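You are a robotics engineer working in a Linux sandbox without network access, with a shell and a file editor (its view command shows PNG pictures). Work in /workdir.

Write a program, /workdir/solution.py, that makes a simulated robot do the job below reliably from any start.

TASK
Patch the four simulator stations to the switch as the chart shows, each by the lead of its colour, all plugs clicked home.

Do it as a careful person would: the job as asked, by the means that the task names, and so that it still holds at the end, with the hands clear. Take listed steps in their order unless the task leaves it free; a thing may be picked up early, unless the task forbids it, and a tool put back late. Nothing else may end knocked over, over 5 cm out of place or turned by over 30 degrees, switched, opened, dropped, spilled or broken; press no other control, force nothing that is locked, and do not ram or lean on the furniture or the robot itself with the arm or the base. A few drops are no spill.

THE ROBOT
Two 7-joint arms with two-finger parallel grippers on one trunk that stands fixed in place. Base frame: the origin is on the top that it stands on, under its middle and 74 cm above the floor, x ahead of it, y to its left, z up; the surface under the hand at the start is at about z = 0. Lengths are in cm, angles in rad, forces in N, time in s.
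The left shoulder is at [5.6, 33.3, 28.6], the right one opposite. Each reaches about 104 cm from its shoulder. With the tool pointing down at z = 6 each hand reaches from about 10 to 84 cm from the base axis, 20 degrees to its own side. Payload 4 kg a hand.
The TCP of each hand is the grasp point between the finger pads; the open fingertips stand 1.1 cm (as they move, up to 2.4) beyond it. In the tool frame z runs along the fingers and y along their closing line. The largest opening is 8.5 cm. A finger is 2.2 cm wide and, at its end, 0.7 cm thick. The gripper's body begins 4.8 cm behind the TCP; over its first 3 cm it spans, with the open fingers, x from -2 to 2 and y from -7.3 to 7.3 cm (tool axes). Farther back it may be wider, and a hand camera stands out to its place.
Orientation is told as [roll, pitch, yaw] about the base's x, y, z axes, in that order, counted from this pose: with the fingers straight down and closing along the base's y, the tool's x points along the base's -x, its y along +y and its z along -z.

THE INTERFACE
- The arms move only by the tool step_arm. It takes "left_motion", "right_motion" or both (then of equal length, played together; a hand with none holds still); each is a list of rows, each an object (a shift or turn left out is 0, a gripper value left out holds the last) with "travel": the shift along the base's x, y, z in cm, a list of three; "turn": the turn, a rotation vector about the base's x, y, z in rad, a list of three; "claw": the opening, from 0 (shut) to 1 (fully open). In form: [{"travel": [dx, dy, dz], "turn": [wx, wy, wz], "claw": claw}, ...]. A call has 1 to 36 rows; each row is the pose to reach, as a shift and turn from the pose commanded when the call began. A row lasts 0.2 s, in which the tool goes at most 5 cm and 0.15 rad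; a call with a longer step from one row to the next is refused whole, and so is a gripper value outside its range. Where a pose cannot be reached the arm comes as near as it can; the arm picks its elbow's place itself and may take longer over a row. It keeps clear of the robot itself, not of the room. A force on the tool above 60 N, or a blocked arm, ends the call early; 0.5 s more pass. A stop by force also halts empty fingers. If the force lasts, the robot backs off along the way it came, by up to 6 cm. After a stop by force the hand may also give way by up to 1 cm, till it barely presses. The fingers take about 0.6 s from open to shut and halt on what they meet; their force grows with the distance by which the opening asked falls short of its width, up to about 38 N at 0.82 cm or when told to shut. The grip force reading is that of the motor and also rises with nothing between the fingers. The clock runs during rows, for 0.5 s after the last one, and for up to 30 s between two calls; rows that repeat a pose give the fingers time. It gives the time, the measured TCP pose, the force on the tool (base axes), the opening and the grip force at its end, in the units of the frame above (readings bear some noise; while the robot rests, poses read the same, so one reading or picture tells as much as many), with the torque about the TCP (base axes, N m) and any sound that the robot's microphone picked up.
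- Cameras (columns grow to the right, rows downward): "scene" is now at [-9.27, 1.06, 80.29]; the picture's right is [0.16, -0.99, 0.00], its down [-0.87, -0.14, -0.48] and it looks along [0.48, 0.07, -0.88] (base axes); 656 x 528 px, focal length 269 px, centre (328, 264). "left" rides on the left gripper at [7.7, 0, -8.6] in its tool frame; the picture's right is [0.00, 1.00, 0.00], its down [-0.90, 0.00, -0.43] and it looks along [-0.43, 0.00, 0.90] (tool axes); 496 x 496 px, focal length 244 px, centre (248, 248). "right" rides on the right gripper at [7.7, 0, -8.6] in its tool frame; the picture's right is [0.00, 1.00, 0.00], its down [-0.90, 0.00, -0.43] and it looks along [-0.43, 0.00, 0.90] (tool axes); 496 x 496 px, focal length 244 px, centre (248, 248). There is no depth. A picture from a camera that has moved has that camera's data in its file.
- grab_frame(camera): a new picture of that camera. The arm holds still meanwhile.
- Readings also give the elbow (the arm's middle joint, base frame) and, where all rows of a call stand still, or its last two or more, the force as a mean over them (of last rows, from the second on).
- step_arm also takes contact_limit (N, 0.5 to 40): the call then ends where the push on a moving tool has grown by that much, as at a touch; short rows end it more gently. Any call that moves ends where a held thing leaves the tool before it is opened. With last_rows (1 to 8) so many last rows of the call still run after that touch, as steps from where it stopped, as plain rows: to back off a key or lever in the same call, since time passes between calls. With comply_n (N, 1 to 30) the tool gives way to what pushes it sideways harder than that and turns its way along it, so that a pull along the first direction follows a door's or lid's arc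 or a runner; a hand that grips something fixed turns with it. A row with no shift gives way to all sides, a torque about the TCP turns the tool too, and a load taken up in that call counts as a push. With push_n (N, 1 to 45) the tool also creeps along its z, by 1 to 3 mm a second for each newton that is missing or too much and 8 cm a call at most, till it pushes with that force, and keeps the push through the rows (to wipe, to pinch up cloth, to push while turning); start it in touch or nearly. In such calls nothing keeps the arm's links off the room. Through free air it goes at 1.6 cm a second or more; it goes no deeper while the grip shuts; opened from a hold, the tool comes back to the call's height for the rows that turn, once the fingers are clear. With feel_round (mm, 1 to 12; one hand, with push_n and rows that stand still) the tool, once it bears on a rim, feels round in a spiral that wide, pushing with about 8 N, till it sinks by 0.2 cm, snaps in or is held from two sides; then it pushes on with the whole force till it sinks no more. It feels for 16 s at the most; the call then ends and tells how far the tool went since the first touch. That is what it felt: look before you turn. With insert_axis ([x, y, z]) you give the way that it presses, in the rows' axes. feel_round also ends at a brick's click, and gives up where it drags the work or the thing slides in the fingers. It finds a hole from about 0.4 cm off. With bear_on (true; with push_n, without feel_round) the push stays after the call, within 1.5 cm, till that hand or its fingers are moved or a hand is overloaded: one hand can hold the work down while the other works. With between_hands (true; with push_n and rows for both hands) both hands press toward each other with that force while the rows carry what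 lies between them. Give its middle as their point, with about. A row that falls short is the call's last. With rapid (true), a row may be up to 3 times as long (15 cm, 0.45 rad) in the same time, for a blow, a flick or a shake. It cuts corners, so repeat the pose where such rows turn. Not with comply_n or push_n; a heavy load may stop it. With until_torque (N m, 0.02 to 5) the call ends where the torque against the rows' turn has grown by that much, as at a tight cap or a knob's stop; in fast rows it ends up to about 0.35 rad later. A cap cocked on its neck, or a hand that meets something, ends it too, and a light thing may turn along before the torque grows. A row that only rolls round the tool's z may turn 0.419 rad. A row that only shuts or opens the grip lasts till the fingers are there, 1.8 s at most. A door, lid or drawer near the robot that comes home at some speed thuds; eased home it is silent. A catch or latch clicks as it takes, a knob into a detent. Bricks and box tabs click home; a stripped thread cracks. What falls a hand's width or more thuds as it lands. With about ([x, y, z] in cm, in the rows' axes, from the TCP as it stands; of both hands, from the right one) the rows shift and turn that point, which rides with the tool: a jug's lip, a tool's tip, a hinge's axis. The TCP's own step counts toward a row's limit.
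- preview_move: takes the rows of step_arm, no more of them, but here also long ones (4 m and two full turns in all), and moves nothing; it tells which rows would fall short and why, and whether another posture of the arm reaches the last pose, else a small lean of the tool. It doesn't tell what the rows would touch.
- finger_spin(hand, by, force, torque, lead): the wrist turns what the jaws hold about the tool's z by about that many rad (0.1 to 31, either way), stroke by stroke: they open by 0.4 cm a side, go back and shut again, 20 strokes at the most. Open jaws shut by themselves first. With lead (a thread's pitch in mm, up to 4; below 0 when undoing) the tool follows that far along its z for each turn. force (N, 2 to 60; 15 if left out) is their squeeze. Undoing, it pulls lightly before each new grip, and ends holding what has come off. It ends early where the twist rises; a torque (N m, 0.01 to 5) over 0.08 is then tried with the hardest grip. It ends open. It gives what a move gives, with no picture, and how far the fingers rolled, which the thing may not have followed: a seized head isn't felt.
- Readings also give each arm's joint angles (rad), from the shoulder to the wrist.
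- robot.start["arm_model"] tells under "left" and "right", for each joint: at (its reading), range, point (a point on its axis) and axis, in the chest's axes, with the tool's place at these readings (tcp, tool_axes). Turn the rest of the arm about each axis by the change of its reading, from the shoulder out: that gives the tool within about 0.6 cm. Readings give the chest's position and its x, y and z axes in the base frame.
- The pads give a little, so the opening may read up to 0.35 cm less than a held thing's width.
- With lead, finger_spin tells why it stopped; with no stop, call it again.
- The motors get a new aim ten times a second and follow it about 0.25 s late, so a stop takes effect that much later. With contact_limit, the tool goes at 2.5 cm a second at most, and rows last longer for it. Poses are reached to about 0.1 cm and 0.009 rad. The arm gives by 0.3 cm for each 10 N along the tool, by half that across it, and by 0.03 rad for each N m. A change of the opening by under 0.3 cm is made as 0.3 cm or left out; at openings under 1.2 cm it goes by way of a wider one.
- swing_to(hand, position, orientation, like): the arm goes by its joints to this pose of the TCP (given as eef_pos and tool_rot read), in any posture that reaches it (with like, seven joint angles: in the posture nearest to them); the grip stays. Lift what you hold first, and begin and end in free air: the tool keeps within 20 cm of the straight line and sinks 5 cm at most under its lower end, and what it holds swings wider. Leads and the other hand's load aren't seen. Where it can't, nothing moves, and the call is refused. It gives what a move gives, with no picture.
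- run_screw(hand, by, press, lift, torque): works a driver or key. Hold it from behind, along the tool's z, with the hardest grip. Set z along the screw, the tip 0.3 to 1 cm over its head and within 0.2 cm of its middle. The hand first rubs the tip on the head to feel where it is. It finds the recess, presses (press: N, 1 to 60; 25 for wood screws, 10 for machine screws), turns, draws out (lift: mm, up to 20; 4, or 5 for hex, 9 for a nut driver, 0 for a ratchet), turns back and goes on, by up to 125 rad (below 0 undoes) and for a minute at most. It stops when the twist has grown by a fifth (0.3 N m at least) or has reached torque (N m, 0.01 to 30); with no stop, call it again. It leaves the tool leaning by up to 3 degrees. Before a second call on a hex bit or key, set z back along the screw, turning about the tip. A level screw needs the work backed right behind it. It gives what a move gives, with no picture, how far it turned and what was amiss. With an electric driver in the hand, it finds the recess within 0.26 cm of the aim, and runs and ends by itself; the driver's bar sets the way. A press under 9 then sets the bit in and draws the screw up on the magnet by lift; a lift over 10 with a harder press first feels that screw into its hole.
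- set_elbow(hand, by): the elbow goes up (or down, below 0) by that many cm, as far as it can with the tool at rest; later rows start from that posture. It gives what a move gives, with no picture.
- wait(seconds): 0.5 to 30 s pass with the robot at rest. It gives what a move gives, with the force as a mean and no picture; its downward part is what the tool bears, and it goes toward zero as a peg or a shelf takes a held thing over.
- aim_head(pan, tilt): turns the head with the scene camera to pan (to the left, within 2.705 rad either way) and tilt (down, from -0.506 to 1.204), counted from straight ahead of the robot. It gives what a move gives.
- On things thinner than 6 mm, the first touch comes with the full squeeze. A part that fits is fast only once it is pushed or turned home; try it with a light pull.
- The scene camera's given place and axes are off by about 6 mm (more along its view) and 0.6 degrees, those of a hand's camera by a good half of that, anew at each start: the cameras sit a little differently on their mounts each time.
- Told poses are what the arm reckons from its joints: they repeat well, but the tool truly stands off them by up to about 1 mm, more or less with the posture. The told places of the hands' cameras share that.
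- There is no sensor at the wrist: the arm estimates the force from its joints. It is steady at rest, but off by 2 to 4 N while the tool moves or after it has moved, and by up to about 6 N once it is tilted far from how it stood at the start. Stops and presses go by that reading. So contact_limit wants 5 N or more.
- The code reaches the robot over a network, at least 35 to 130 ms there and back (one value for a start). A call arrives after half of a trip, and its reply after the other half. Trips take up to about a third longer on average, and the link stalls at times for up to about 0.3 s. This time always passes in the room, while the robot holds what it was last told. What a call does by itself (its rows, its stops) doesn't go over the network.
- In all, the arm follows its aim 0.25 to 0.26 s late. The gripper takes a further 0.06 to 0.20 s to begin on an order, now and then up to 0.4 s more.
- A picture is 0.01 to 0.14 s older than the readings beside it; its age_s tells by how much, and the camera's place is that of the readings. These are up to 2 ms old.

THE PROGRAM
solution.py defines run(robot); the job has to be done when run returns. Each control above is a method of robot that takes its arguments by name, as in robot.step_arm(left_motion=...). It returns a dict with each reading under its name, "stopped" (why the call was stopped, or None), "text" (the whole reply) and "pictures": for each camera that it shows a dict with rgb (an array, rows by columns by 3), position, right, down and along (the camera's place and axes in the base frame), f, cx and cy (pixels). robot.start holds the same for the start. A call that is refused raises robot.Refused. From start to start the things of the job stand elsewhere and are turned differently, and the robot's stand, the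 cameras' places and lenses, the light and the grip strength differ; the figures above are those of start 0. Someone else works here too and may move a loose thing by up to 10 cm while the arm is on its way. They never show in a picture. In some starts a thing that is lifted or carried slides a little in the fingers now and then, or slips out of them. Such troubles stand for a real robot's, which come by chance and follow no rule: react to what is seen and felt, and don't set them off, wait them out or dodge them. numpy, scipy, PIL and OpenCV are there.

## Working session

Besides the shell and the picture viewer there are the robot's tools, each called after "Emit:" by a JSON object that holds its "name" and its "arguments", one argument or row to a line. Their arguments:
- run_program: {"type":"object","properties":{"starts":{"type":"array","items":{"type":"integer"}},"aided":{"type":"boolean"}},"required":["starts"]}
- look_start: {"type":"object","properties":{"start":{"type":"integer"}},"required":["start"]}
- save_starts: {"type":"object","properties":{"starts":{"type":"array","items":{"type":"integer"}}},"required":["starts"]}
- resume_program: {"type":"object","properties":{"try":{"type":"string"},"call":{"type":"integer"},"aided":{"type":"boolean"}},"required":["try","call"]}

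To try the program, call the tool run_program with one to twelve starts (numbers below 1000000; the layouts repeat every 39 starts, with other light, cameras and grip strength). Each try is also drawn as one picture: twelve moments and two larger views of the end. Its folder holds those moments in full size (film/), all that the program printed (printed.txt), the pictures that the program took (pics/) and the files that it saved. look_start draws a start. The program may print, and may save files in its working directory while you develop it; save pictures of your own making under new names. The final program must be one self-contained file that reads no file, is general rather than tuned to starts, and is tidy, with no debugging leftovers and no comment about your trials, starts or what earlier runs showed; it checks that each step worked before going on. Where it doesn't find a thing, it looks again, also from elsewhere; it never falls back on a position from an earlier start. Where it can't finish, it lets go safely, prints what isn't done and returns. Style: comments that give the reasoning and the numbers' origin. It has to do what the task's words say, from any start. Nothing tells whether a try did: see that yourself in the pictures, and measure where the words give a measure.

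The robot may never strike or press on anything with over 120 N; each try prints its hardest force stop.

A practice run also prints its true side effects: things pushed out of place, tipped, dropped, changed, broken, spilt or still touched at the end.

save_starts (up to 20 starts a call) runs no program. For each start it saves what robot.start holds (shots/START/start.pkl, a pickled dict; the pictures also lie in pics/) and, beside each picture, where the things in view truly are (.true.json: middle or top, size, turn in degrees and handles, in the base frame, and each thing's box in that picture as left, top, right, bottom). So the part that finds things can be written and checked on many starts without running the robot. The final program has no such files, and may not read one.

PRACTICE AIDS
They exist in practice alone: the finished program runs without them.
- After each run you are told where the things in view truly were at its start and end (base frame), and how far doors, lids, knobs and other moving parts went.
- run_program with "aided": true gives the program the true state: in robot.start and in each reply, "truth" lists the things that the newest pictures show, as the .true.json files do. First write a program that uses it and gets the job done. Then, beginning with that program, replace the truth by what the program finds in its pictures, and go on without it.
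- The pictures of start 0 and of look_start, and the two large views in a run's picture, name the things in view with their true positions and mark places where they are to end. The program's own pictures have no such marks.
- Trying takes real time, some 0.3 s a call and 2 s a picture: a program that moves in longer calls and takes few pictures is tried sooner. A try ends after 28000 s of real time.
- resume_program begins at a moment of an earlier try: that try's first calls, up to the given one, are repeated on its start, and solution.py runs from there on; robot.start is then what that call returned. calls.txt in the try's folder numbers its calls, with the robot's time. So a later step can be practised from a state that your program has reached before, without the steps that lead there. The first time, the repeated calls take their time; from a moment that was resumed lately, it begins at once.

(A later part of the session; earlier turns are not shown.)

```bash
cd /workdir && cat src/i_job.py tools/dev_log.py tools/lg.sh tools/build.sh tools/sv.py tools/vw.py tools/test_plan.py
```

```text
GRIP_OPENING = 3.0              # 8 mm of play on each side of the boot, and still between two plugs
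# Leeways for fit_plug: the bench fixes a lying plug's height, roll and pitch; the fingers fix nearly all.
ON_BENCH = np.array([2.0, 2.0, 0.05, 0.02, 0.01, 1.0])
IN_HAND = np.array([0.3, 0.05, 0.03, 0.02, 0.01, 0.03])


class Patcher(Bench):
    """The job: one plug after the other from the bench into its port."""

    def __init__(self, robot):
        super().__init__(robot)
        self.patches = {}           # colour: its two ports
        self.last_seen = {}         # colour: where its loose plugs were
        self.held = None            # the held plug's frame in the tool's

    def open_ports(self, colour):
        return [port for port in self.patches[colour] if port not in self.filled]

    def is_seated(self, plug):
        middles = port_points(self.rail) + BOOT_HALF[0] * Z
        return np.linalg.norm(middles - plug[:3, 3], axis=1).min() < 0.9 and plug[2, 0] < -0.85

    def look_for(self, colour):
        """The lead's loose plugs and the views that show them; first where they were, then all round."""
        targets = [placed(self.rail, place) for place in
                   ((-10, -4, 0), (-8, -20, 0), (-8, 14, 0), (3, -14, 3), (3, 6, 3), (-20, -4, 0))]
        if colour in self.last_seen:
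            targets.insert(0, self.last_seen[colour])
        for target in targets:
            views = self.look_at(self.arm, target)
            plugs = [fit.pose for fit in find_plugs(views, colour, self.is_open) if not self.is_seated(fit.pose)]
            if plugs:
                plugs = [self.settled(colour, plug, views) for plug in plugs[:len(self.open_ports(colour))]]
                self.last_seen[colour] = np.mean([plug[:3, 3] for plug in plugs], 0)
                return plugs, views
        raise Setback(f"no loose {colour} plug was found")

    def settled(self, colour, plug, views):
        """A plug that is nearly flat on the bench is flat on it, on its wide or on its narrow face."""
        roll = np.arctan2(plug[2, 1], plug[2, 2])
        if plug[2, 3] > 1.0 or abs(plug[2, 0]) > 0.2 or abs(np.sin(2 * roll)) > 0.7:
            return plug
        nose = unit(plug[:3, 0] * [1, 1, 0])
        lying = [plug_pose([*plug[:2, 3], BOOT_HALF[2]], nose, Z), plug_pose([*plug[:2, 3], BOOT_HALF[1]], nose, np.cross(nose, Z))]
        fits = [fit_plug(views, colour, guess, leeway) for guess, leeway in zip(lying, (ON_BENCH, ON_BENCH[[0, 2, 1, 3, 5, 4]]))]
        return min(filter(None, fits), key=lambda fit: fit.misfit, default=Sighting(plug, 0)).pose

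    def free_spots(self, colour, plug, views):
        """Places and directions to lay a plug down in, the best first.

        A bent cord flings a released plug round, so it should trail straight behind it.
        """
        places = [placed(self.rail, [x, y, BOOT_HALF[2]]) for x in np.arange(-8, -30, -3.5)
                  for y in np.arange(RAIL_RIGHT - 2, RAIL_LEFT + 1, 3.5)]
        places = np.array([place for place in places if place[0] > 12])
        angles = np.arange(16) * np.pi / 8
        spots = plug_pose(places[:, None], np.c_[np.cos(angles), np.sin(angles), 0 * angles], Z).reshape(-1, 4, 4)
        outline = np.array([(x, y, -0.4) for x in np.arange(-3, 3.1, 0.75) for y in np.arange(-1.5, 1.6, 0.75)])
        points = outline @ np.swapaxes(spots[:, :3, :3], 1, 2) + spots[:, None, :3, 3]
        # A cord on the bench shows at the same place in all views; one in the air doesn't.
        bare, seen = False, False
        for view in views:
            others = np.max([image for name, image in view.colours.items() if name != colour], 0) > COLOURED
            sees = view.sample(points, view.unhidden) > 0
            bare |= sees & (view.sample(points, cv2.dilate(np.uint8(others), np.ones((7, 7)))) == 0)
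            seen |= sees
        pull = (spots[:, :3, 3] - (plug[:3, 3] - 10 * plug[:3, 0]))[:, :2]
        bend = np.arccos(np.clip((unit(pull) * spots[:, :2, 0]).sum(1), -1, 1))
        shift = np.linalg.norm(spots[:, :2, 3] - plug[:2, 3], axis=1)
        costs = (6.0 * (seen & ~bare).any(1) + 2.0 * (~seen).mean(1) + 5 * bend + 0.15 * shift
                 + 0.5 * np.maximum(10 - np.linalg.norm(pull, axis=1), 0))
        usable = (gap_to_boxes(self.rail, points).min(1) > 2.5) & (shift > 2.5)     # off the rail's base plate
        for port in set(self.patches[colour]) & set(self.filled):
            anchor = port_points(self.rail)[port]
            usable &= np.linalg.norm(spots[:, :3, 3] - 4 * spots[:, :3, 0] - anchor, axis=1) < TETHER - 7
        return spots[usable][np.argsort(costs[usable])]

    def planner(self, arm):
        return RoutePlanner(self.room(arm, PARKED), arm.joints)

    def seats(self, arm, port, wide_grip):
        return seat_poses(self.rail if arm.rail is None else arm.rail, port, wide_grip)

    def routes_to_ports(self, arm, colour, plug):
        return self.planner(arm).to_ports(plug, lambda frame: {
            port: self.seats(arm, port, is_wide_grip(frame, plug)) for port in self.open_ports(colour)})

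    def ranked_routes(self, colour, plugs):
        """(arm, plug, port, route), the best first.

        Changing arms takes time.  The first plug lies tidily, so it should take the switch's close port.
        """
        found = [(route.cost + 2.5 * (arm is not self.arm) + 2.0 * (port >= SWITCH_PORTS), arm, plug, port, route)
                 for arm in self.arms for plug in plugs for route, port in self.routes_to_ports(arm, colour, plug)]
        return [item[1:] for item in sorted(found, key=lambda item: item[0])]

    def route_to_spot(self, colour, plugs, views):
        """(arm, plug, None, route) that lays a plug where it can be taken to its port from."""
        for arm, plug in product((self.arm, self.other(self.arm)), plugs):
            planner = self.planner(arm)
            lifts = list(islice(planner.lifts(plug, CARRYING_LEANS), 3))
            for spot in self.free_spots(colour, plug, views)[:60 if lifts else 0]:
                route = planner.to_spot(lifts, spot)
                if route:
                    lying = route.goal @ np.linalg.inv(route.frame) @ plug
                    onward = (found for taker in self.arms for found in self.routes_to_ports(taker, colour, lying))
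                    if len(list(islice(onward, 2))) == 2:
                        return [(arm, plug, None, route)]
        raise Setback(f"neither arm can take the {colour} plug")

    def look_again(self, colour, plug, views):
        """A new picture joins the views; the plug must still be where they have it."""
        views.append(self.arm.picture())
        fit = fit_plug(views, colour, plug)
        if fit is None or fit.misfit > 0.3 or np.linalg.norm(fit.pose[:3, 3] - plug[:3, 3]) > 1.5:
            raise Setback(f"the {colour} plug is not where it was")
        return self.settled(colour, fit.pose, views)

    def close_on(self, colour, frame):
        arm = self.arm
        arm.set_opening(0.0)
        self.held, arm.trail = np.linalg.inv(arm.tool) @ frame, [arm.tool]
        if not 2 * BOOT_HALF[2] - 0.12 < arm.opening < 2 * BOOT_HALF[1] + 0.12:
            raise Setback(f"the fingers closed to {arm.opening:.2f} cm, not on the {colour} boot alone")
        # The fingers have centred the plug and turned it parallel to them.
        nose = unit(self.held[:3, 0] * [1, 0, 1])
        self.held = plug_pose(self.held[:3, 3] * [1, 0, 1], nose, np.cross(nose, Y * np.sign(self.held[1, 1])))

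    def check_hold(self, colour):
        """See the plug in the fingers, and follow it if it has slid a little."""
        arm = self.arm
        fit = arm.opening > 1.0 and fit_plug([arm.picture()], colour, arm.tool @ self.held, IN_HAND)
        if not fit or fit.misfit > 0.3:
            raise Setback(f"the {colour} plug has slipped")
        self.held = np.linalg.inv(arm.tool) @ fit.pose

    def come_over(self, route):
        """Swing over the plug; tells whether the robot agrees that the whole route is in reach."""
        grasp, goal = grasp_pose(route.frame, route.lean), grasp_pose(route.goal, route.lean)
        above = raised(grasp, route.frame)
        self.travel(self.arm, route.posture, above)
        ending = [raised(goal, route.goal), goal] if route.run_in is None else list(docking_way(goal, route.run_in))
        return self.arm.can_follow([grasp, above] + carry(above, ending[0], route.swivel) + ending[1:])

    def pick_up(self, colour, plug, route, views):
        """Gives the grip's frame and whether the plug is held across its wide side."""
        arm = self.arm
        plug = self.look_again(colour, plug, views)
        arm.move([shifted(grasp_pose(followed(route.frame, plug), route.lean), 2.2 * Z)])
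        plug = self.look_again(colour, plug, views)
        frame = followed(route.frame, plug)
        grasp = grasp_pose(frame, route.lean)
        if not arm.move([shifted(grasp, 1.5 * Z), grasp], contact_limit=10):
            raise Setback(f"the fingers met something over the {colour} plug")
        self.close_on(colour, frame)
        arm.move([raised(arm.tool, frame)])
        self.check_hold(colour)
        return frame, arm.opening > BOOT_HALF[1] + BOOT_HALF[2] - 0.015

    def lay_down(self, colour, route):
        arm = self.arm
        goal = off_bench(route.goal @ np.linalg.inv(self.held))
        arm.move(carry(arm.tool, raised(goal, route.goal), route.swivel) + [shifted(goal, 1.2 * Z)])
        arm.move([goal], contact_limit=8)
        self.held, self.last_seen[colour] = None, route.goal[:3, 3]
        self.let_go()

    def push_home(self, colour, port, route):
        arm = self.arm
        front = docking_way(route.goal @ np.linalg.inv(self.held), route.run_in)[0]
        arm.move(carry(arm.tool, front, route.swivel))
        self.check_hold(colour)
        _, over, seated, _ = docking_way(route.goal @ np.linalg.inv(self.held), route.run_in)
        arm.move([over], pace=0.5)
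        reply = arm.play([{"travel": [0, 0, 0]}] * 5, push_n=20, feel_round=4, insert_axis=[0, 0, -1])
        if "snap" not in reply["text"].split("heard")[-1] or arm.tool[2, 3] > seated[2, 3] + 0.5:
            arm.move([shifted(arm.tool, 1.8 * Z)], pace=0.3)
            raise Setback(f"the {colour} plug did not click home")
        self.filled[port], self.held = colour, None
        arm.set_opening(arm.opening + 1.0)
        arm.move([shifted(arm.tool, -4.5 * arm.tool[:3, 2])], pace=0.5)
        arm.set_opening(GRIP_OPENING)
        self.back_away(arm, [-5 * X + 8 * Z, -8 * X + 6 * Z, 8 * Z, -6 * X, 4 * Z])

    def advance(self, colour):
        """One step nearer: a plug goes into a port, or to a better place, or the other arm takes over."""
        plugs, views = self.look_for(colour)
        choices = self.ranked_routes(colour, plugs) or self.route_to_spot(colour, plugs, views)
        for arm, plug, port, route in choices[:5]:
            if arm is not self.arm:
                self.arm = arm
                if arm.rail is None:
                    self.survey(arm)
                return
            if self.come_over(route):
                frame, wide_grip = self.pick_up(colour, plug, route, views)
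                if port is None:
                    return self.lay_down(colour, route)
                for port in sorted(self.open_ports(colour), key=lambda other: other != port):
                    onward = self.planner(arm).onward(arm.tool, frame, route.lean, self.seats(arm, port, wide_grip))
                    if onward:
                        return self.push_home(colour, port, onward)
                raise Setback(f"as it is held, the {colour} plug can't reach a port")
        raise Setback(f"the robot can't follow any route for the {colour} plug")

    def let_go(self):
        """Take a held plug back the way it came, open, and rise."""
        arm = self.arm
        if self.held is not None and arm.opening > 1.0:
            start, *rest = arm.trail
            try:
                arm.move([tool for tool in rest[::-1] if tool[2, 3] > start[2, 3] + 1.2] + [shifted(start, 1.2 * Z)])
                arm.move([start], contact_limit=8)
            except Setback as setback:
                print(setback)
        self.held = None
        arm.set_opening(GRIP_OPENING)
        if arm.tool[2, 3] < 12:
            self.back_away(arm, [8 * Z, -7 * arm.tool[:3, 2], 4 * Z, 2 * Z])

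    def patch_all(self):
        self.find_rail()
        # The right arm reaches most; with the rail far to the left, the left arm begins.
        self.arm = self.arms[int(self.rail[1, 3] > 32)]
        for arm in self.arms:
            arm.set_opening(GRIP_OPENING)
        self.patches = self.study_chart(self.arm, self.survey(self.arm))
        for colour in sorted(self.patches, key=lambda name: np.ptp(PORT_OFFSETS[list(self.patches[name])])):
            for _ in range(8):
                if self.open_ports(colour):
                    try:
                        self.advance(colour)
                    except Setback as setback:
                        print(setback)
                        self.let_go()
        self.park(self.arm)


def run(robot):
    Patcher(robot).patch_all()


# ---- development logging
import pickle, time, traceback, functools
_run = run
def run(robot):
    np.set_printoptions(precision=2, suppress=True, linewidth=220)
    LOG, TXT, JL, ST = [], [], [], dict(clock=0, truth=None, n=0)
    def say(*a): TXT.append('%6.1f #%d v%d ' % (ST['clock'], ST['n'], len(LOG)) + ' '.join(str(x) for x in a))
    class Spy:
        Refused = robot.Refused; start = robot.start
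        def __getattr__(self, name):
            def call(**k):
                ST['n'] += 1
                r = getattr(robot, name)(**k)
                ST['clock'] = r.get('clock', ST['clock'])
                if r.get('truth') and r.get('pictures'): ST['truth'] = r['truth']
                heard = [l for l in r['text'].split('\n') if 'heard' in l or 'first touch' in l]
                if r.get('stopped') or heard: say('   ', name, {a: b for a, b in k.items() if 'motion' not in a and a not in ('position','orientation','like')}, r.get('stopped'), heard, [np.array(r[s + '_force']) for s in ('left', 'right') if s + '_motion' in k])
                ST['text'] = r['text']; JL.append((ST['n'], name, {s: r.get(s + '_joint angles') for s in ('left', 'right')}))
                if name == 'preview_move' and 'short' in r['text']: say('PREVIEW', r['text'][:260])
                return r
            return call
    def truths(colour):
        return [(np.array(t['centre']), round(t['yaw']), t['tilt'], t['foot_top_z'][1]) for t in ST['truth'] or [] if t['name'] == colour + ' network plug']
    def ps(P): return '%s nose%s roll%.0f' % (P[:3, 3], P[:3, 0], np.degrees(np.arctan2(P[2, 1], P[2, 2])))
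    def hs(H): 
        G = np.linalg.inv(H); return 'tip%s lean%.1f' % (G[:3, 3] + FINGER_REACH * G[:3, 2], np.degrees(np.arctan2(-G[2, 2], G[0, 2])))
    def wrap(owner, name, show):
        f = getattr(owner, name) if not isinstance(owner, dict) else owner[name]
        def g(*a, **k):
            t = time.process_time()
            try: r = f(*a, **k)
            except Setback as e:
                if not hasattr(e, 'told'): say('SETBACK in', name, ':', e, [l for l in ST['text'].split('\n') if 'short' in l] if 'short' in str(e) else '', mis()); e.told = 1
                raise
            m = show(r, *a) if show else None
            if m: say(name, m, '(%.1fs)' % (time.process_time() - t))
            return r
        if isinstance(owner, dict): owner[name] = g
        else: setattr(owner, name, g)
    wrap(Arm, 'picture', lambda v, arm: LOG.append((arm.side, v, [t for t in ST['truth'] or [] if 'plug' in t['name']])))
    G = globals()
    wrap(G, 'fit_plug', lambda r, *a: ST.update(fit=r))
    def mis(): return 'mis %.2f' % ST['fit'].misfit if ST.get('fit') else 'nofit'
    def rs(F):
        if not F: return 'none'
        arm, plug, port, r = F[0]
        return '%d: %s port %s lean %.0f roll %.2f cost %.1f %s swivel %.1f' % (len(F), arm.side, port, np.degrees(r.lean), r.frame[2, 1], r.cost, ps(r.goal) if port is None else r.goal[:2, 2].round(), r.swivel)
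    wrap(Patcher, 'survey', lambda r, s, arm: '%s %s' % (arm.side, arm.rail[:2, 3]))
    wrap(Patcher, 'study_chart', lambda r, *a: str(r))
    wrap(Patcher, 'look_for', lambda r, s, c, *a: '%s %s T%s' % (c, [ps(p) for p in r[0]], truths(c)))
    wrap(Patcher, 'ranked_routes', lambda r, *a: rs(r)); wrap(Patcher, 'route_to_spot', lambda r, *a: rs(r))
    wrap(Patcher, 'look_again', lambda r, s, c, *a: setattr(LOG[-1][1], 'note', ('near', c, r)) or ps(r) + ' ' + mis())
    wrap(Patcher, 'close_on', lambda r, s, c, *a: 'w %.2f %s' % (s.arm.opening, hs(s.held)))
    wrap(Patcher, 'check_hold', lambda r, s, c, *a: setattr(LOG[-1][1], 'note', ('held', c, s.arm.tool @ s.held)) or '%s %s at %s T%s' % (hs(s.held), mis(), placed(s.arm.tool @ s.held, [.65, 0, 0]), sorted(truths(c), key=lambda t: np.linalg.norm(t[0] - s.arm.tool[:3, 3]))[:1]))
    wrap(Patcher, 'push_home', lambda r, s, c, p, R: 'DONE %s %d seat%s' % (c, p, R.goal[:2, 2].round()))
    for name in EXTRA_WRAPS if 'EXTRA_WRAPS' in G else []: wrap(Patcher, name, lambda r, *a: 'ok')
    for name in ('advance', 'let_go', 'pick_up', 'lay_down', 'come_over'): wrap(Patcher, name, None)
    try: _run(Spy())
    except Exception: say('CRASH', traceback.format_exc()); print(TXT[-1][-600:])
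    finally:
        say('END')
        pickle.dump(JL, open('joints.pkl', 'wb'))
        open('log.txt', 'w').write('\n'.join(TXT) + '\n')
        pickle.dump([(s, dict(rgb=v.rgb, told=v.told, camera=v.camera, focal=v.focal, centre=v.centre, tool=v.tool, opening=v.opening, truth=t, note=getattr(v, 'note', None))) for s, v, t in LOG], open('views.pkl', 'wb'))
#!/bin/bash
# lg.sh RUN [regex] [width]
grep -E '^ *[0-9]+\.[0-9] #' /workdir/runs/$1/log.txt | grep -E "${2:-.}" | sed -e 's/array//g; s/; the commanded pose is now the measured one//; s/stopped in row//; s/ the right tool went since the first touch//; s/it sank and bears again, or is held from two sides/sank/; s/{.push_n[^}]*}/FEEL/; s/  */ /g; s/ (0\.[0-9]s)$//' | cut -c1-${3:-260}
#!/bin/bash
# build.sh [extra dev file appended]
cd /workdir; cat src/[a-z]_*.py > lib.py; cp lib.py solution.py
if [ -n "$1" ]; then cat "$1" >> solution.py; fi
python -m py_compile solution.py
# sv.py RUN 'idx list (1-based as in the log: vN = picture N)' cols scale [crop x0,y0,x1,y1]
from vw import *
ims=[]
cols=int(sys.argv[2]); k=float(sys.argv[3]); crop=eval(sys.argv[4]) if len(sys.argv)>4 else (0,0,496,496)
for item in sys.argv[1].split(';'):
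    run,idx=item.split(':'); V=views(run)
    for i in eval('['+idx+']'):
        im=bgr(V[i-1 if i>0 else i])[crop[1]:crop[3],crop[0]:crop[2]]
        im=cv2.resize(im,None,fx=k,fy=k,interpolation=cv2.INTER_AREA if k<1 else cv2.INTER_CUBIC); cv2.putText(im,f'{run[9:]}:{i}',(3,14),0,.5,(0,0,255),2); ims.append(im)
mont(ims,cols,'/workdir/v/a.png')
import sys,pickle,glob; sys.path.insert(0,'/workdir'); sys.path.insert(0,'/workdir/tools')
from lib import *
from mont import mont
np.set_printoptions(precision=2,suppress=True,linewidth=200)
def views(run):
    out=[]
    for s,d in pickle.load(open(f'/workdir/runs/{run}/views.pkl','rb')):
        v=View.__new__(View); v.__dict__.update(d); v.side=s; out.append(v)
    return out
def bgr(v): return v.rgb[:,:,::-1].copy()
def edge(im,mask,col=(0,255,0)):
    c,_=cv2.findContours(mask.astype(np.uint8),cv2.RETR_LIST,cv2.CHAIN_APPROX_NONE); cv2.drawContours(im,c,-1,col,1); return im
def calibrated(run,s,idx):
    st=pickle.load(open(f'/workdir/shots/{s%39}/start.pkl','rb'))
    rail=glimpse_rail(View(st['pictures']['scene'])); V=views(run); vs=[V[i] for i in idx]
    for v in vs: v.camera=v.told
    m,r=calibrate(vs[:3],align_rail(vs[0],rail))
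    for v in vs: v.camera=v.told@m
    return st,r,vs
import sys,pickle,json,time; sys.path.insert(0,'/workdir')
import lib
from lib import *
rough=pickle.load(open('/workdir/rough.pkl','rb')); rough[31]=(42,52.8)
WANT={'yellow':(0,6),'purple':(1,8),'red':(2,5),'green':(4,7)}
def setup(s):
    st=pickle.load(open(f'/workdir/shots/{s}/start.pkl','rb'))
    T=json.load(open(f'/workdir/shots/{s}/pics/000_scene.true.json'))['things']
    row=min([31.7,36.7,41.7],key=lambda v:abs(v-rough[s][0])); yc=rough[s][1]
    rail=pose([row,yc-6.8,0],np.eye(3))
    L={k:Linkage(st['arm_model'][k],np.array(st['chest position'])) for k in('left','right')}
    plugs=[]
    for t in T:
        if 'plug' in t['name']:
            a=np.radians(t['yaw']+90); n=np.array([np.cos(a),np.sin(a),0])
            c=np.array(t['centre'])-.65*n; c[2]=.65
            plugs.append((t['name'].split()[0],plug_pose(c,n,Z)))
    return st,rail,L,plugs
def room(rail,L,k,filled=()):
    return Room(rail,chart_face(rail,8.5,0),filled,L[k],L['left' if k=='right' else 'right'],PARKED)
if __name__=='__main__':
  for s in eval(sys.argv[1]):
    st,rail,L,plugs=setup(s); print('start',s,rail[:2,3].round(1))
    for col,P in plugs[::2]:
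        line=f'  {col:7s}{np.round(P[:2,3])} {np.degrees(np.arctan2(P[1,0],P[0,0])):.0f}'
        for k in L:
            pl=RoutePlanner(room(rail,L,k),np.array(st[k+'_joint angles']),None,None)
            ok=[];d={p:[] for p in WANT[col]}
            for frame,lean,ch in pl.lifts(P,np.radians([24,30,38,46,54,62,70])):
                ok.append(round(np.degrees(lean)))
                for p in d:
                    if pl.dock(ch,lean,seat_poses(rail,p,True)): d[p].append(ok[-1])
            line+=f' | {k[0]} pick>={min(ok,default=None)} {d}'
        print(line,flush=True)
```

```bash
cd /workdir && ls runs && tools/lg.sh 013_start0 . 230 | head -90
```

```text
003_start0
004_start0
005_start0
006_start0
007_start0
008_start0
009_start1
009_start13
009_start18
009_start31
010_start1
010_start13
010_start18
010_start31
011_start1
011_start13
012_start13
013_start0
013_start1
013_start13
013_start18
014_start13
015_start13
 13.7 #9 v3 survey right [41.76 10.98]
 18.7 #13 v5 study_chart {'red': (2, 5), 'yellow': (0, 6), 'green': (4, 7), 'purple': (1, 8)}
 25.7 #17 v7 look_for red ['[30.07 13.83 0.65] nose[-0.09 -1. -0. ] roll0', '[34.26 13.41 0.64] nose[-0.08 -1. -0. ] roll0'] T[(([29.9, 13.2, 0.7]), 175, 90, 1.3), (([34.1, 12.8, 0.7]), 175, 90, 1.3)] (2.3s)
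 25.7 #17 v7 ranked_routes 24: right port 2 lean 70 roll 0.00 cost 3.2 [-1. 0.] swivel -1.5 (1.6s)
 34.5 #21 v8 look_again [29.99 13.75 0.68] nose[-0.1 -1. -0. ] roll0 mis 0.19
 36.7 #23 v9 look_again [29.94 13.72 0.69] nose[-0.1 -1. -0. ] roll1 mis 0.25
 40.3 #25 v9 close_on w 1.40 tip[-0.03 -0. 0.01] lean70.0
 42.0 #27 v10 check_hold tip[-0.08 0.03 0.01] lean69.9 mis 0.07 at [29.81 13.01 9.15] T[(([29.9, 13.1, 9.1]), 174, 90, 9.8)]
 47.1 #29 v11 check_hold tip[0.11 0.02 0.02] lean70.0 mis 0.09 at [37.86 17.76 8.58] T[(([37.8, 17.7, 8.5]), 90, 1, 10.4)]
 52.9 #31 v11 step_arm FEEL 5 (right hand): sank ['the right tool went since the first touch: [-0.16, 0.02, -1.06]', 'heard: snap'] [([-1.3, 0.5, -1.4])]
 58.6 #35 v11 push_home DONE red 2 seat[-1. 0.]
 67.6 #41 v13 look_for red ['[35.63 12.83 0.67] nose[-0.35 -0.94 -0. ] roll0'] T[(([41.7, 17.8, 6.8]), 89, 2, 8.6), (([35.2, 12.2, 0.7]), 134, 90, 1.4)] (1.8s)
 67.6 #41 v13 ranked_routes 3: right port 5 lean 70 roll 0.37 cost 6.8 [-1. 0.] swivel -1.1
 74.7 #45 v14 look_again [35.52 12.79 0.72] nose[-0.38 -0.93 -0. ] roll90 mis 0.15
 76.9 #47 v15 look_again [35.48 12.77 0.72] nose[-0.36 -0.93 -0. ] roll90 mis 0.18
 80.4 #49 v15 close_on w 1.40 tip[-0.03 -0. 0.52] lean70.2
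 82.1 #51 v16 check_hold tip[-0.11 0.11 0.52] lean70.1 mis 0.09 at [35.23 12.08 9.02] T[(([35.2, 12.2, 9. ]), 151, 91, 9.9)]
 86.7 #53 v17 check_hold tip[0.13 0.09 0.53] lean70.2 mis 0.11 at [37.74 3.81 8.63] T[(([37.6, 3.9, 8.5]), -168, 3, 10.4)]
 106.1 #55 v17 step_arm FEEL None ['the right tool went since the first touch: [0.55, -0.87, -0.25]'] [([-1.1, 3.1, 4.6])]
 107.5 #56 v17 SETBACK in push_home : the red plug did not click home mis 0.11
 123.0 #64 v19 look_for red ['[35.66 12.64 1.03] nose[-0.85 -0.49 -0.16] roll-4'] T[(([41.7, 17.8, 6.8]), 89, 1, 8.6), (([35.1, 12.4, 0.8]), -142, 84, 1.7)] (2.6s)
 123.0 #64 v19 ranked_routes 4: right port 5 lean 70 roll 0.20 cost 4.0 [-1. 0.] swivel -0.5
 129.0 #67 v20 look_again [35.63 12.62 1.04] nose[-0.86 -0.49 -0.15] roll5 mis 0.14
 130.9 #69 v21 look_again [35.64 12.61 1.01] nose[-0.86 -0.5 -0.14] roll8 mis 0.15
 134.2 #71 v21 close_on w 1.36 tip[ 0.05 -0. 0.09] lean69.7
 135.8 #73 v22 check_hold tip[-0.01 -0.01 0.1 ] lean69.8 mis 0.09 at [35.1 12.26 8.95] T[(([35.2, 12.3, 8.8]), 145, 86, 9.7)]
 135.8 #73 v22 SETBACK in advance : as it is held, the red plug can't reach a port mis 0.09
 147.2 #81 v24 look_for red ['[35.69 12.63 0.7 ] nose[-0.88 -0.47 -0. ] roll-0'] T[(([41.7, 17.8, 6.8]), 89, 1, 8.6), (([35.1, 12.3, 0.7]), -151, 85, 1.6)] (2.6s)
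 147.2 #81 v24 ranked_routes 1: left port 5 lean 70 roll 0.37 cost 7.0 [-1. 0.] swivel -0.4
 173.0 #93 v28 survey left [41.63 10.93] (1.1s)
 180.9 #98 v30 look_for red ['[35.52 12.55 1.17] nose[-0.86 -0.49 -0.12] roll9'] T[(([41.7, 17.8, 6.8]), 89, 1, 8.6), (([35.1, 12.3, 0.7]), -151, 85, 1.6)] (2.2s)
 180.9 #98 v30 ranked_routes 3: left port 5 lean 70 roll 0.15 cost 3.5 [-1. -0.] swivel -0.5
 186.2 #101 v31 look_again [35.6 12.52 0.71] nose[-0.88 -0.47 -0. ] roll90 mis 0.14
 188.4 #103 v32 look_again [35.59 12.51 0.71] nose[-0.88 -0.47 -0. ] roll90 mis 0.13
 190.8 #104 v32 step_arm {'contact_limit': 10} 3 (left hand): the force on the tool changed by as much as was asked; the commanded pose now lies on the row's line, as far along as the tool got [] [([2. , 0.8, 4.6])]
 190.8 #104 v32 SETBACK in pick_up : the fingers met something over the red plug mis 0.13
 199.7 #110 v34 look_for red ['[35.66 12.55 1.22] nose[-0.85 -0.5 -0.18] roll86'] T[(([41.6, 17.8, 6.8]), 90, 2, 8.7), (([35.2, 12.3, 0.8]), -63, 90, 1.6)] (1.7s)
 199.7 #110 v34 ranked_routes none
 199.7 #110 v34 route_to_spot 1: left port None lean 80 roll -0.07 cost -1.7 [26.63 10.2 0.65] nose[-0.92 -0.38 0. ] roll0 swivel -0.1 (1.2s)
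 204.8 #113 v35 look_again [35.77 12.55 0.72] nose[-0.88 -0.47 -0. ] roll90 mis 0.16
 207.0 #115 v36 look_again [35.8 12.56 0.67] nose[-0.88 -0.48 -0. ] roll-1 mis 0.16
 209.1 #116 v36 step_arm {'contact_limit': 10} 2 (left hand): the force on the tool changed by as much as was asked; the commanded pose now lies on the row's line, as far along as the tool got [] [([-0.6, 1.3, 0.7])]
 209.1 #116 v36 SETBACK in pick_up : the fingers met something over the red plug mis 0.16
 217.6 #122 v38 look_for red ['[35.7 12.52 1.07] nose[-0.86 -0.49 -0.18] roll83'] T[(([41.6, 17.8, 6.8]), 90, 2, 8.7), (([35.2, 12.3, 0.8]), -63, 90, 1.6)] (1.6s)
 217.6 #122 v38 ranked_routes none
 217.6 #122 v38 route_to_spot 1: left port None lean 80 roll -0.13 cost -1.0 [26.63 10.2 0.65] nose[-0.92 -0.38 0. ] roll0 swivel -0.1 (1.1s)
 222.2 #125 v39 look_again [35.8 12.55 0.67] nose[-0.88 -0.48 -0. ] roll-0 mis 0.18
 224.6 #127 v40 look_again [35.75 12.55 0.72] nose[-0.88 -0.47 -0.01] roll89 mis 0.18
 226.7 #128 v40 step_arm {'contact_limit': 10} 2 (left hand): the force on the tool changed by as much as was asked; the commanded pose now lies on the row's line, as far along as the tool got [] [([0.4, 0.2, 0.7])]
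 226.7 #128 v40 SETBACK in pick_up : the fingers met something over the red plug mis 0.18
 234.9 #134 v42 look_for red ['[35.73 12.55 1.03] nose[-0.85 -0.49 -0.19] roll85'] T[(([41.6, 17.8, 6.8]), 90, 2, 8.7), (([35.2, 12.3, 0.8]), -63, 90, 1.6)] (2.1s)
 234.9 #134 v42 ranked_routes none
 234.9 #134 v42 route_to_spot 1: left port None lean 80 roll -0.08 cost -1.3 [26.63 10.2 0.65] nose[-0.92 -0.38 0. ] roll0 swivel -0.2 (1.2s)
 241.0 #137 v43 look_again [35.81 12.55 0.66] nose[-0.88 -0.48 -0. ] roll-0 mis 0.13
 243.3 #139 v44 look_again [35.78 12.54 0.66] nose[-0.88 -0.48 -0. ] roll-1 mis 0.13
 245.4 #140 v44 step_arm {'contact_limit': 10} 2 (left hand): the force on the tool changed by as much as was asked; the commanded pose now lies on the row's line, as far along as the tool got [] [([0.7, 0.4, 0.8])]
 245.4 #140 v44 SETBACK in pick_up : the fingers met something over the red plug mis 0.13
 253.4 #146 v46 look_for green ['[21.27 12.83 0.67] nose[ 0.16 -0.99 -0. ] roll0', '[25.42 13.49 0.71] nose[ 0.17 -0.99 -0. ] roll90'] T[(([21.4, 12.2, 0.7]), -171, 90, 1.3), (([25.6, 12.9, 0.7]), -171, 90, 1.3)] (2.9s)
 253.4 #146 v46 ranked_routes 6: right port 4 lean 70 roll 0.00 cost 3.7 [-1. 0.] swivel -1.7
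 277.6 #156 v48 look_for green ['[21.46 12.88 0.65] nose[ 0.16 -0.99 0. ] roll0', '[25.61 13.54 0.7 ] nose[ 0.16 -0.99 0. ] roll90'] T[(([21.4, 12.2, 0.7]), -171, 90, 1.3), (([25.6, 12.9, 0.7]), -171, 90, 1.3)] (2.3s)
 277.6 #156 v48 ranked_routes 6: right port 4 lean 62 roll 0.00 cost 2.9 [-1. 0.] swivel -1.7
 294.6 #162 v49 look_again [21.38 12.82 0.66] nose[ 0.15 -0.99 -0. ] roll0 mis 0.18
 296.7 #164 v50 look_again [21.33 12.79 0.66] nose[ 0.15 -0.99 -0. ] roll0 mis 0.27
 300.6 #166 v50 close_on w 1.40 tip[-0.05 -0. 0.15] lean62.1
 302.3 #168 v51 check_hold tip[-0.12 0.1 0.16] lean62.2 mis 0.09 at [21.35 12.07 9.12] T[(([21.4, 12.2, 9.1]), -171, 90, 9.8)]
 308.1 #170 v52 check_hold tip[0.06 0.04 0.17] lean62.2 mis 0.14 at [37.75 10.89 8.62] T[(([37.7, 10.9, 8.5]), 91, 0, 10.4)]
 313.8 #172 v52 step_arm FEEL 5 (right hand): sank ['the right tool went since the first touch: [-0.18, -0.03, -1.05]', 'heard: snap'] [([ 0.3, -0.3, -0.4])]
 317.8 #175 v52 push_home DONE green 4 seat[-1. 0.]
 325.1 #179 v54 look_for green ['[26.51 10.96 0.7 ] nose[-0.84 -0.55 -0. ] roll90'] T[(([41.7, 11. , 6.8]), 90, 2, 8.6), (([25.9, 10.6, 0.7]), 12, 90, 1.4)]
 325.1 #179 v54 ranked_routes 5: right port 7 lean 54 roll 0.00 cost 0.6 [-0. -1.] swivel 1.0
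 328.5 #182 v55 look_again [26.44 10.94 0.71] nose[-0.84 -0.54 0. ] roll90 mis 0.18
 330.7 #184 v56 look_again [26.42 10.96 0.71] nose[-0.84 -0.54 0. ] roll90 mis 0.20
 333.9 #186 v56 close_on w 1.31 tip[ 0.02 -0. 0.35] lean53.9
 335.5 #188 v57 check_hold tip[-0.08 -0.02 0.35] lean54.0 mis 0.07 at [25.75 10.54 9.07] T[(([25.8, 10.6, 9.1]), -57, 90, 9.8)]
 335.5 #188 v57 SETBACK in advance : as it is held, the green plug can't reach a port mis 0.07
 345.3 #196 v59 look_for green ['[26.39 11. 0.7 ] nose[-0.84 -0.54 -0. ] roll90'] T[(([41.7, 11. , 6.8]), 90, 2, 8.6), (([25.9, 10.7, 0.7]), 30, 90, 1.4)]
 345.3 #196 v59 ranked_routes 5: right port 7 lean 54 roll 0.00 cost 2.1 [-0. -1.] swivel 1.0
 360.0 #202 v60 look_again [26.4 11.01 0.69] nose[-0.84 -0.54 0. ] roll90 mis 0.13
 362.2 #204 v61 look_again [26.38 11. 0.69] nose[-0.84 -0.54 0. ] roll90 mis 0.12
 365.6 #206 v61 close_on w 1.31 tip[-0.01 -0. 0.29] lean54.0
 367.3 #208 v62 check_hold tip[-0.01 -0.02 0.3 ] lean54.1 mis 0.07 at [25.82 10.63 9.13] T[(([25.8, 10.6, 9.2]), 56, 92, 9.9)]
 367.3 #208 v62 SETBACK in advance : as it is held, the green plug can't reach a port mis 0.07
 378.5 #216 v64 look_for green ['[26.41 10.97 0.7 ] nose[-0.84 -0.55 -0. ] roll90'] T[(([41.7, 11. , 6.8]), 90, 2, 8.6), (([25.8, 10.6, 0.7]), 15, 90, 1.4)] (2.1s)
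 378.5 #216 v64 ranked_routes 5: right port 7 lean 54 roll 0.00 cost 1.0 [-0. -1.] swivel 1.0
 384.6 #219 v65 look_again [26.39 10.94 0.7 ] nose[-0.84 -0.54 -0. ] roll90 mis 0.12
 386.8 #221 v66 look_again [26.37 10.94 0.7 ] nose[-0.84 -0.54 0. ] roll90 mis 0.12
 390.2 #223 v66 close_on w 1.31 tip[-0.03 -0. 0.32] lean54.0
 391.9 #225 v67 check_hold tip[-0.09 0. 0.33] lean54.1 mis 0.07 at [25.77 10.51 9.07] T[(([25.9, 10.5, 9.1]), 100, 90, 9.8)]
 391.9 #225 v67 SETBACK in advance : as it is held, the green plug can't reach a port mis 0.07
 403.1 #233 v69 look_for green ['[26.46 10.9 0.71] nose[-0.83 -0.56 -0. ] roll90'] T[(([41.7, 11. , 6.8]), 90, 2, 8.6), (([25.9, 10.6, 0.7]), 49, 90, 1.4)] (2.3s)
```

View /workdir/start0/pics/000_scene.png

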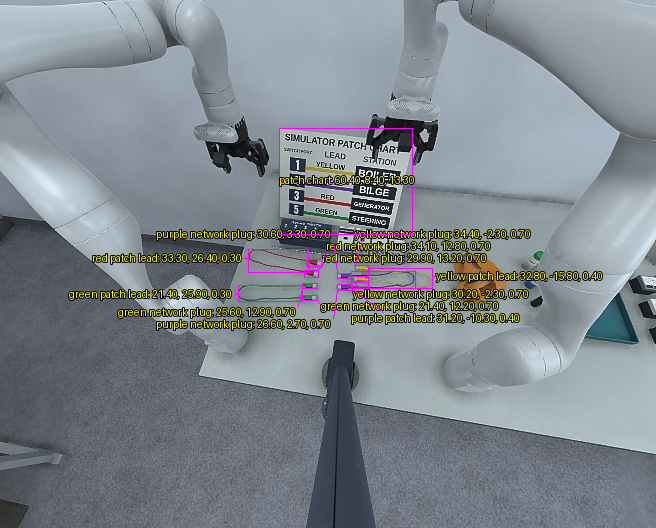

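```bash
cd /workdir && python tools/sv.py '013_start0:12,13,15,19,33,36' 3 0.9 && tools/lg.sh 013_start0 . 200 | sed -n '91,200p' | grep -vE 'look_again|ranked' | cut -c1-210 | head -70
```

```text
 415.2 #240 v71 close_on w 1.29 tip[ 0. -0. 0.39] lean54.0
 416.8 #242 v72 check_hold tip[-0.02 -0. 0.4 ] lean54.1 mis 0.08 at [25.8 10.52 9.12] T[(([25.8, 10.6, 9.1]), -61, 90, 9.8)]
 416.8 #242 v72 SETBACK in advance : as it is held, the green plug can't reach a port mis 0.08
 428.1 #250 v74 look_for green ['[26.48 11. 0.71] nose[-0.84 -0.55 -0. ] roll90'] T[(([41.7, 11. , 6.8]), 90, 2, 8.6), (([25.9, 10.7, 0.7]), 3, 90, 1.4)] (2.8s)
 440.6 #257 v76 close_on w 1.29 tip[-0.07 -0. 0.28] lean53.9
 442.2 #259 v77 check_hold tip[-0.11 0.01 0.29] lean54.0 mis 0.07 at [25.83 10.65 9.14] T[(([25.9, 10.6, 9.1]), 56, 92, 9.9)]
 442.2 #259 v77 SETBACK in advance : as it is held, the green plug can't reach a port mis 0.07
 453.2 #267 v79 look_for green ['[26.48 11.04 0.71] nose[-0.83 -0.56 -0. ] roll90'] T[(([41.7, 11. , 6.8]), 90, 1, 8.6), (([25.9, 10.7, 0.7]), -1, 90, 1.4)] (1.9s)
 464.8 #274 v81 close_on w 1.31 tip[ 0.01 -0. 0.28] lean54.0
 466.5 #276 v82 check_hold tip[-0.03 -0.02 0.29] lean54.1 mis 0.08 at [25.86 10.66 9.12] T[(([25.9, 10.7, 9.1]), -54, 90, 9.8)]
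 466.5 #276 v82 SETBACK in advance : as it is held, the green plug can't reach a port mis 0.08
 477.8 #284 v84 look_for yellow ['[34.38 -3.01 0.67] nose[-0. 1. -0.] roll-0', '[30.26 -3. 0.67] nose[-0.04 1. -0. ] roll0'] T[(([30.2, -2.3, 0.7]), 4, 90, 1.3), (([34.4, -2.3, 0.7]), 1, 88, 1.4)] (1.
 492.0 #292 v86 close_on w 1.40 tip[-0. -0. 0.28] lean62.0
 493.6 #294 v87 check_hold tip[0.02 0.08 0.28] lean62.0 mis 0.09 at [30.4 -2.45 9.01] T[(([30.3, -2.4, 9.1]), 3, 91, 9.8)]
 498.8 #296 v88 check_hold tip[ 0.04 -0.01 0.28] lean61.9 mis 0.15 at [37.61 -1.84 8.49] T[(([37.5, -1.9, 8.4]), 89, 2, 10.2)]
 504.7 #298 v88 step_arm FEEL 5 (right hand): sank ['the right tool went since the first touch: [-0.19, -0.06, -1.07]', 'heard: snap'] [([0.9, 0.2, 0.2])]
 510.2 #302 v88 push_home DONE yellow 6 seat[-1. 0.]
 518.9 #307 v90 look_for yellow ['[35.76 -0.56 0.71] nose[-0.24 0.97 -0. ] roll90'] T[(([41.7, -1.8, 6.8]), 89, 2, 8.6), (([35.4, 0.2, 0.7]), 15, 90, 1.4)] (1.1s)
 542.2 #317 v92 look_for yellow ['[35.66 -0.55 0.66] nose[-0.24 0.97 -0. ] roll-0'] T[(([41.7, -1.8, 6.8]), 89, 2, 8.6), (([35.4, 0.2, 0.7]), 15, 90, 1.4)] (1.4s)
 542.2 #317 v92 route_to_spot 1: left port None lean 80 roll -0.37 cost 3.2 [23.15 -3.81 0.65] nose[-0.92 0.38 0. ] roll0 swivel 0.9
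 554.8 #324 v94 close_on w 1.36 tip[ 0.01 -0. 0.27] lean80.2
 556.5 #326 v95 check_hold tip[-0.06 -0.05 0.27] lean80.0 mis 0.10 at [35.54 0.11 9.04] T[(([35.4, 0.2, 9.1]), 14, 89, 9.9)]
 568.3 #334 v97 look_for yellow ['[23.19 -3.82 0.65] nose[-0.95 0.32 -0. ] roll-0'] T[(([41.7, -1.8, 6.8]), 89, 1, 8.6), (([22.6, -3.6, 0.7]), -16, 89, 1.5)]
 584.3 #341 v99 look_for yellow ['[23.29 -3.79 0.65] nose[-0.94 0.33 -0. ] roll-0'] T[(([41.7, -1.8, 6.8]), 89, 1, 8.6), (([22.6, -3.6, 0.7]), -16, 89, 1.5)]
 596.3 #349 v101 close_on w 1.29 tip[ 0.11 -0. 0.47] lean38.4
 598.0 #351 v102 check_hold tip[ 0.03 -0.01 0.48] lean38.4 mis 0.09 at [22.48 -3.61 9.18] T[(([22.5, -3.6, 9.1]), -10, 89, 9.9)]
 607.8 #354 v103 check_hold tip[0.07 0.08 0.48] lean38.4 mis 0.09 at [37.69 24.51 8.44] T[(([37.8, 24.5, 8.5]), 90, 1, 10.3)]
 620.4 #356 v103 step_arm FEEL 5 (right hand): sank ['the right tool went since the first touch: [-0.3, -0.31, -1.08]'] [([-0.5, -1.5, 0. ])]
 621.9 #357 v103 SETBACK in push_home : the yellow plug did not click home mis 0.09
 641.6 #367 v105 look_for yellow ['[20.02 -1.78 1.07] nose[-0.92 0.38 -0.12] roll19'] T[(([41.7, -1.8, 6.8]), 89, 1, 8.6), (([19.4, -1.5, 0.8]), -20, 84, 1.6)]
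 650.9 #374 v107 close_on w 1.31 tip[ 0.17 -0. 0.54] lean38.1
 652.5 #376 v108 check_hold tip[-0.15 -0.04 0.54] lean38.1 mis 0.07 at [19.11 -1.37 9.1 ] T[(([19.3, -1.3, 9.3]), -138, 93, 10.2)]
 662.1 #379 v109 check_hold tip[-0.03 0.09 0.54] lean38.1 mis 0.11 at [37.8 24.51 8.62] T[(([37.9, 24.3, 8.7]), 90, 6, 10.6)]
 676.7 #381 v109 step_arm FEEL 5 (right hand): sank ['the right tool went since the first touch: [-0.23, -0.02, -1.61]', 'heard: snap'] [([-1.6, -1. , -2.5])]
 682.5 #385 v109 push_home DONE yellow 0 seat[-0. -1.]
 694.3 #390 v111 look_for purple ['[32.02 3.73 0.66] nose[-0.43 0.9 -0. ] roll-0', '[27.96 2.46 0.66] nose[-0.4 0.92 -0. ] roll-0'] T[(([27.6, 3.1, 0.7]), 1, 90, 1.4), (([31.5, 4.4, 0.7]), 31, 90, 1.4
 708.2 #398 v113 close_on w 1.31 tip[ 0.17 -0. 0.59] lean38.2
 710.0 #400 v114 check_hold tip[0.14 0.07 0.59] lean38.2 mis 0.08 at [27.77 3.11 9.04] T[(([27.7, 3.1, 9.1]), -132, 90, 9.8)]
 718.6 #403 v115 check_hold tip[-0. 0.1 0.6] lean38.2 mis 0.11 at [37.81 21.18 8.31] T[(([37.9, 21.1, 8.3]), 90, 7, 10.2)]
 736.4 #405 v115 step_arm FEEL 5 (right hand): sank ['the right tool went since the first touch: [-0.15, -0.1, -0.54]'] [([-0.1, -0.8, -0.2])]
 737.9 #406 v115 SETBACK in push_home : the purple plug did not click home mis 0.11
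 757.1 #415 v117 look_for purple ['[35.73 4.04 0.65] nose[0.88 0.48 0. ] roll-0', '[28.64 2.85 0.84] nose[-0.41 0.89 -0.21] roll-4'] T[(([28.3, 3.5, 0.7]), -153, 85, 1.5), (([36.3, 4.5, 0.7]), 120, 91
 771.2 #423 v119 close_on w 1.40 tip[ 0.21 -0. 0.48] lean38.0
 772.9 #425 v120 check_hold tip[0.12 0.05 0.49] lean38.0 mis 0.07 at [28.24 3.48 9.1 ] T[(([28.2, 3.4, 9.2]), -154, 86, 10.0)]
 777.4 #427 v121 check_hold tip[ 0.15 -0. 0.49] lean38.0 mis 0.15 at [37.82 21.21 8.48] T[(([37.7, 21.2, 8.5]), -90, 4, 10.4)]
 787.3 #429 v121 step_arm FEEL 5 (right hand): sank ['the right tool went since the first touch: [-0.51, 0.04, -0.67]'] [([ 1.1, -1.3, -1.5])]
 788.7 #430 v121 SETBACK in push_home : the purple plug did not click home mis 0.15
 804.7 #439 v123 look_for purple ['[28.16 2.95 1.05] nose[-0.96 0.09 -0.26] roll-4'] T[(([27.5, 3.1, 0.8]), -94, 78, 1.8), (([37.4, 11.6, 0.7]), -99, 88, 1.5)]
 813.4 #446 v125 close_on w 1.45 tip[ 0.19 -0. 0.55] lean38.0
 815.0 #448 v126 check_hold tip[ 0.05 -0.03 0.56] lean38.0 mis 0.09 at [27.44 3.04 8.96] T[(([27.4, 3. , 8.9]), -92, 81, 9.9)]
 818.7 #450 v127 check_hold tip[0.07 0.01 0.56] lean38.0 mis 0.10 at [37.9 21.17 8.48] T[(([37.8, 21.2, 8.4]), -92, 4, 10.3)]
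 824.9 #452 v127 step_arm FEEL 5 (right hand): sank ['the right tool went since the first touch: [-0.26, -0.06, -1.17]', 'heard: snap'] [([ 0.3, 0. , -1.7])]
 830.4 #456 v127 push_home DONE purple 1 seat[-1. 0.]
 835.4 #460 v129 look_for purple ['[37.61 10.64 0.71] nose[ 0.06 1. -0. ] roll90'] T[(([41.7, 21.2, 6.8]), -91, 0, 8.6), (([37.4, 11.4, 0.7]), -130, 89, 1.5)]
 835.4 #460 v129 SETBACK in route_to_spot : neither arm can take the purple plug mis 0.23
 845.1 #467 v131 look_for purple ['[37.46 10.66 0.69] nose[0.05 1. 0. ] roll90'] T[(([41.7, 21.2, 6.8]), -91, 0, 8.6), (([37.4, 11.4, 0.7]), -130, 89, 1.5)] (1.2s)
 845.1 #467 v131 SETBACK in route_to_spot : neither arm can take the purple plug mis 0.14
 852.5 #473 v133 look_for purple ['[37.46 10.67 0.69] nose[0.04 1. 0. ] roll90'] T[(([41.7, 21.2, 6.8]), -91, 0, 8.6), (([37.4, 11.4, 0.7]), -130, 89, 1.5)] (1.1s)
 852.5 #473 v133 SETBACK in route_to_spot : neither arm can take the purple plug mis 0.13
 859.8 #479 v135 look_for purple ['[37.49 10.63 0.7 ] nose[ 0.05 1. -0. ] roll90'] T[(([41.7, 21.2, 6.8]), -91, 0, 8.6), (([37.4, 11.4, 0.7]), -130, 89, 1.5)]
 859.8 #479 v135 SETBACK in route_to_spot : neither arm can take the purple plug mis 0.14
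 866.9 #485 v137 look_for purple ['[37.5 10.65 0.71] nose[ 0.05 1. -0. ] roll90'] T[(([41.7, 21.2, 6.8]), -91, 0, 8.6), (([37.4, 11.4, 0.7]), -130, 89, 1.5)]
 866.9 #485 v137 SETBACK in route_to_spot : neither arm can take the purple plug mis 0.12
 875.4 #488 v137 END
```

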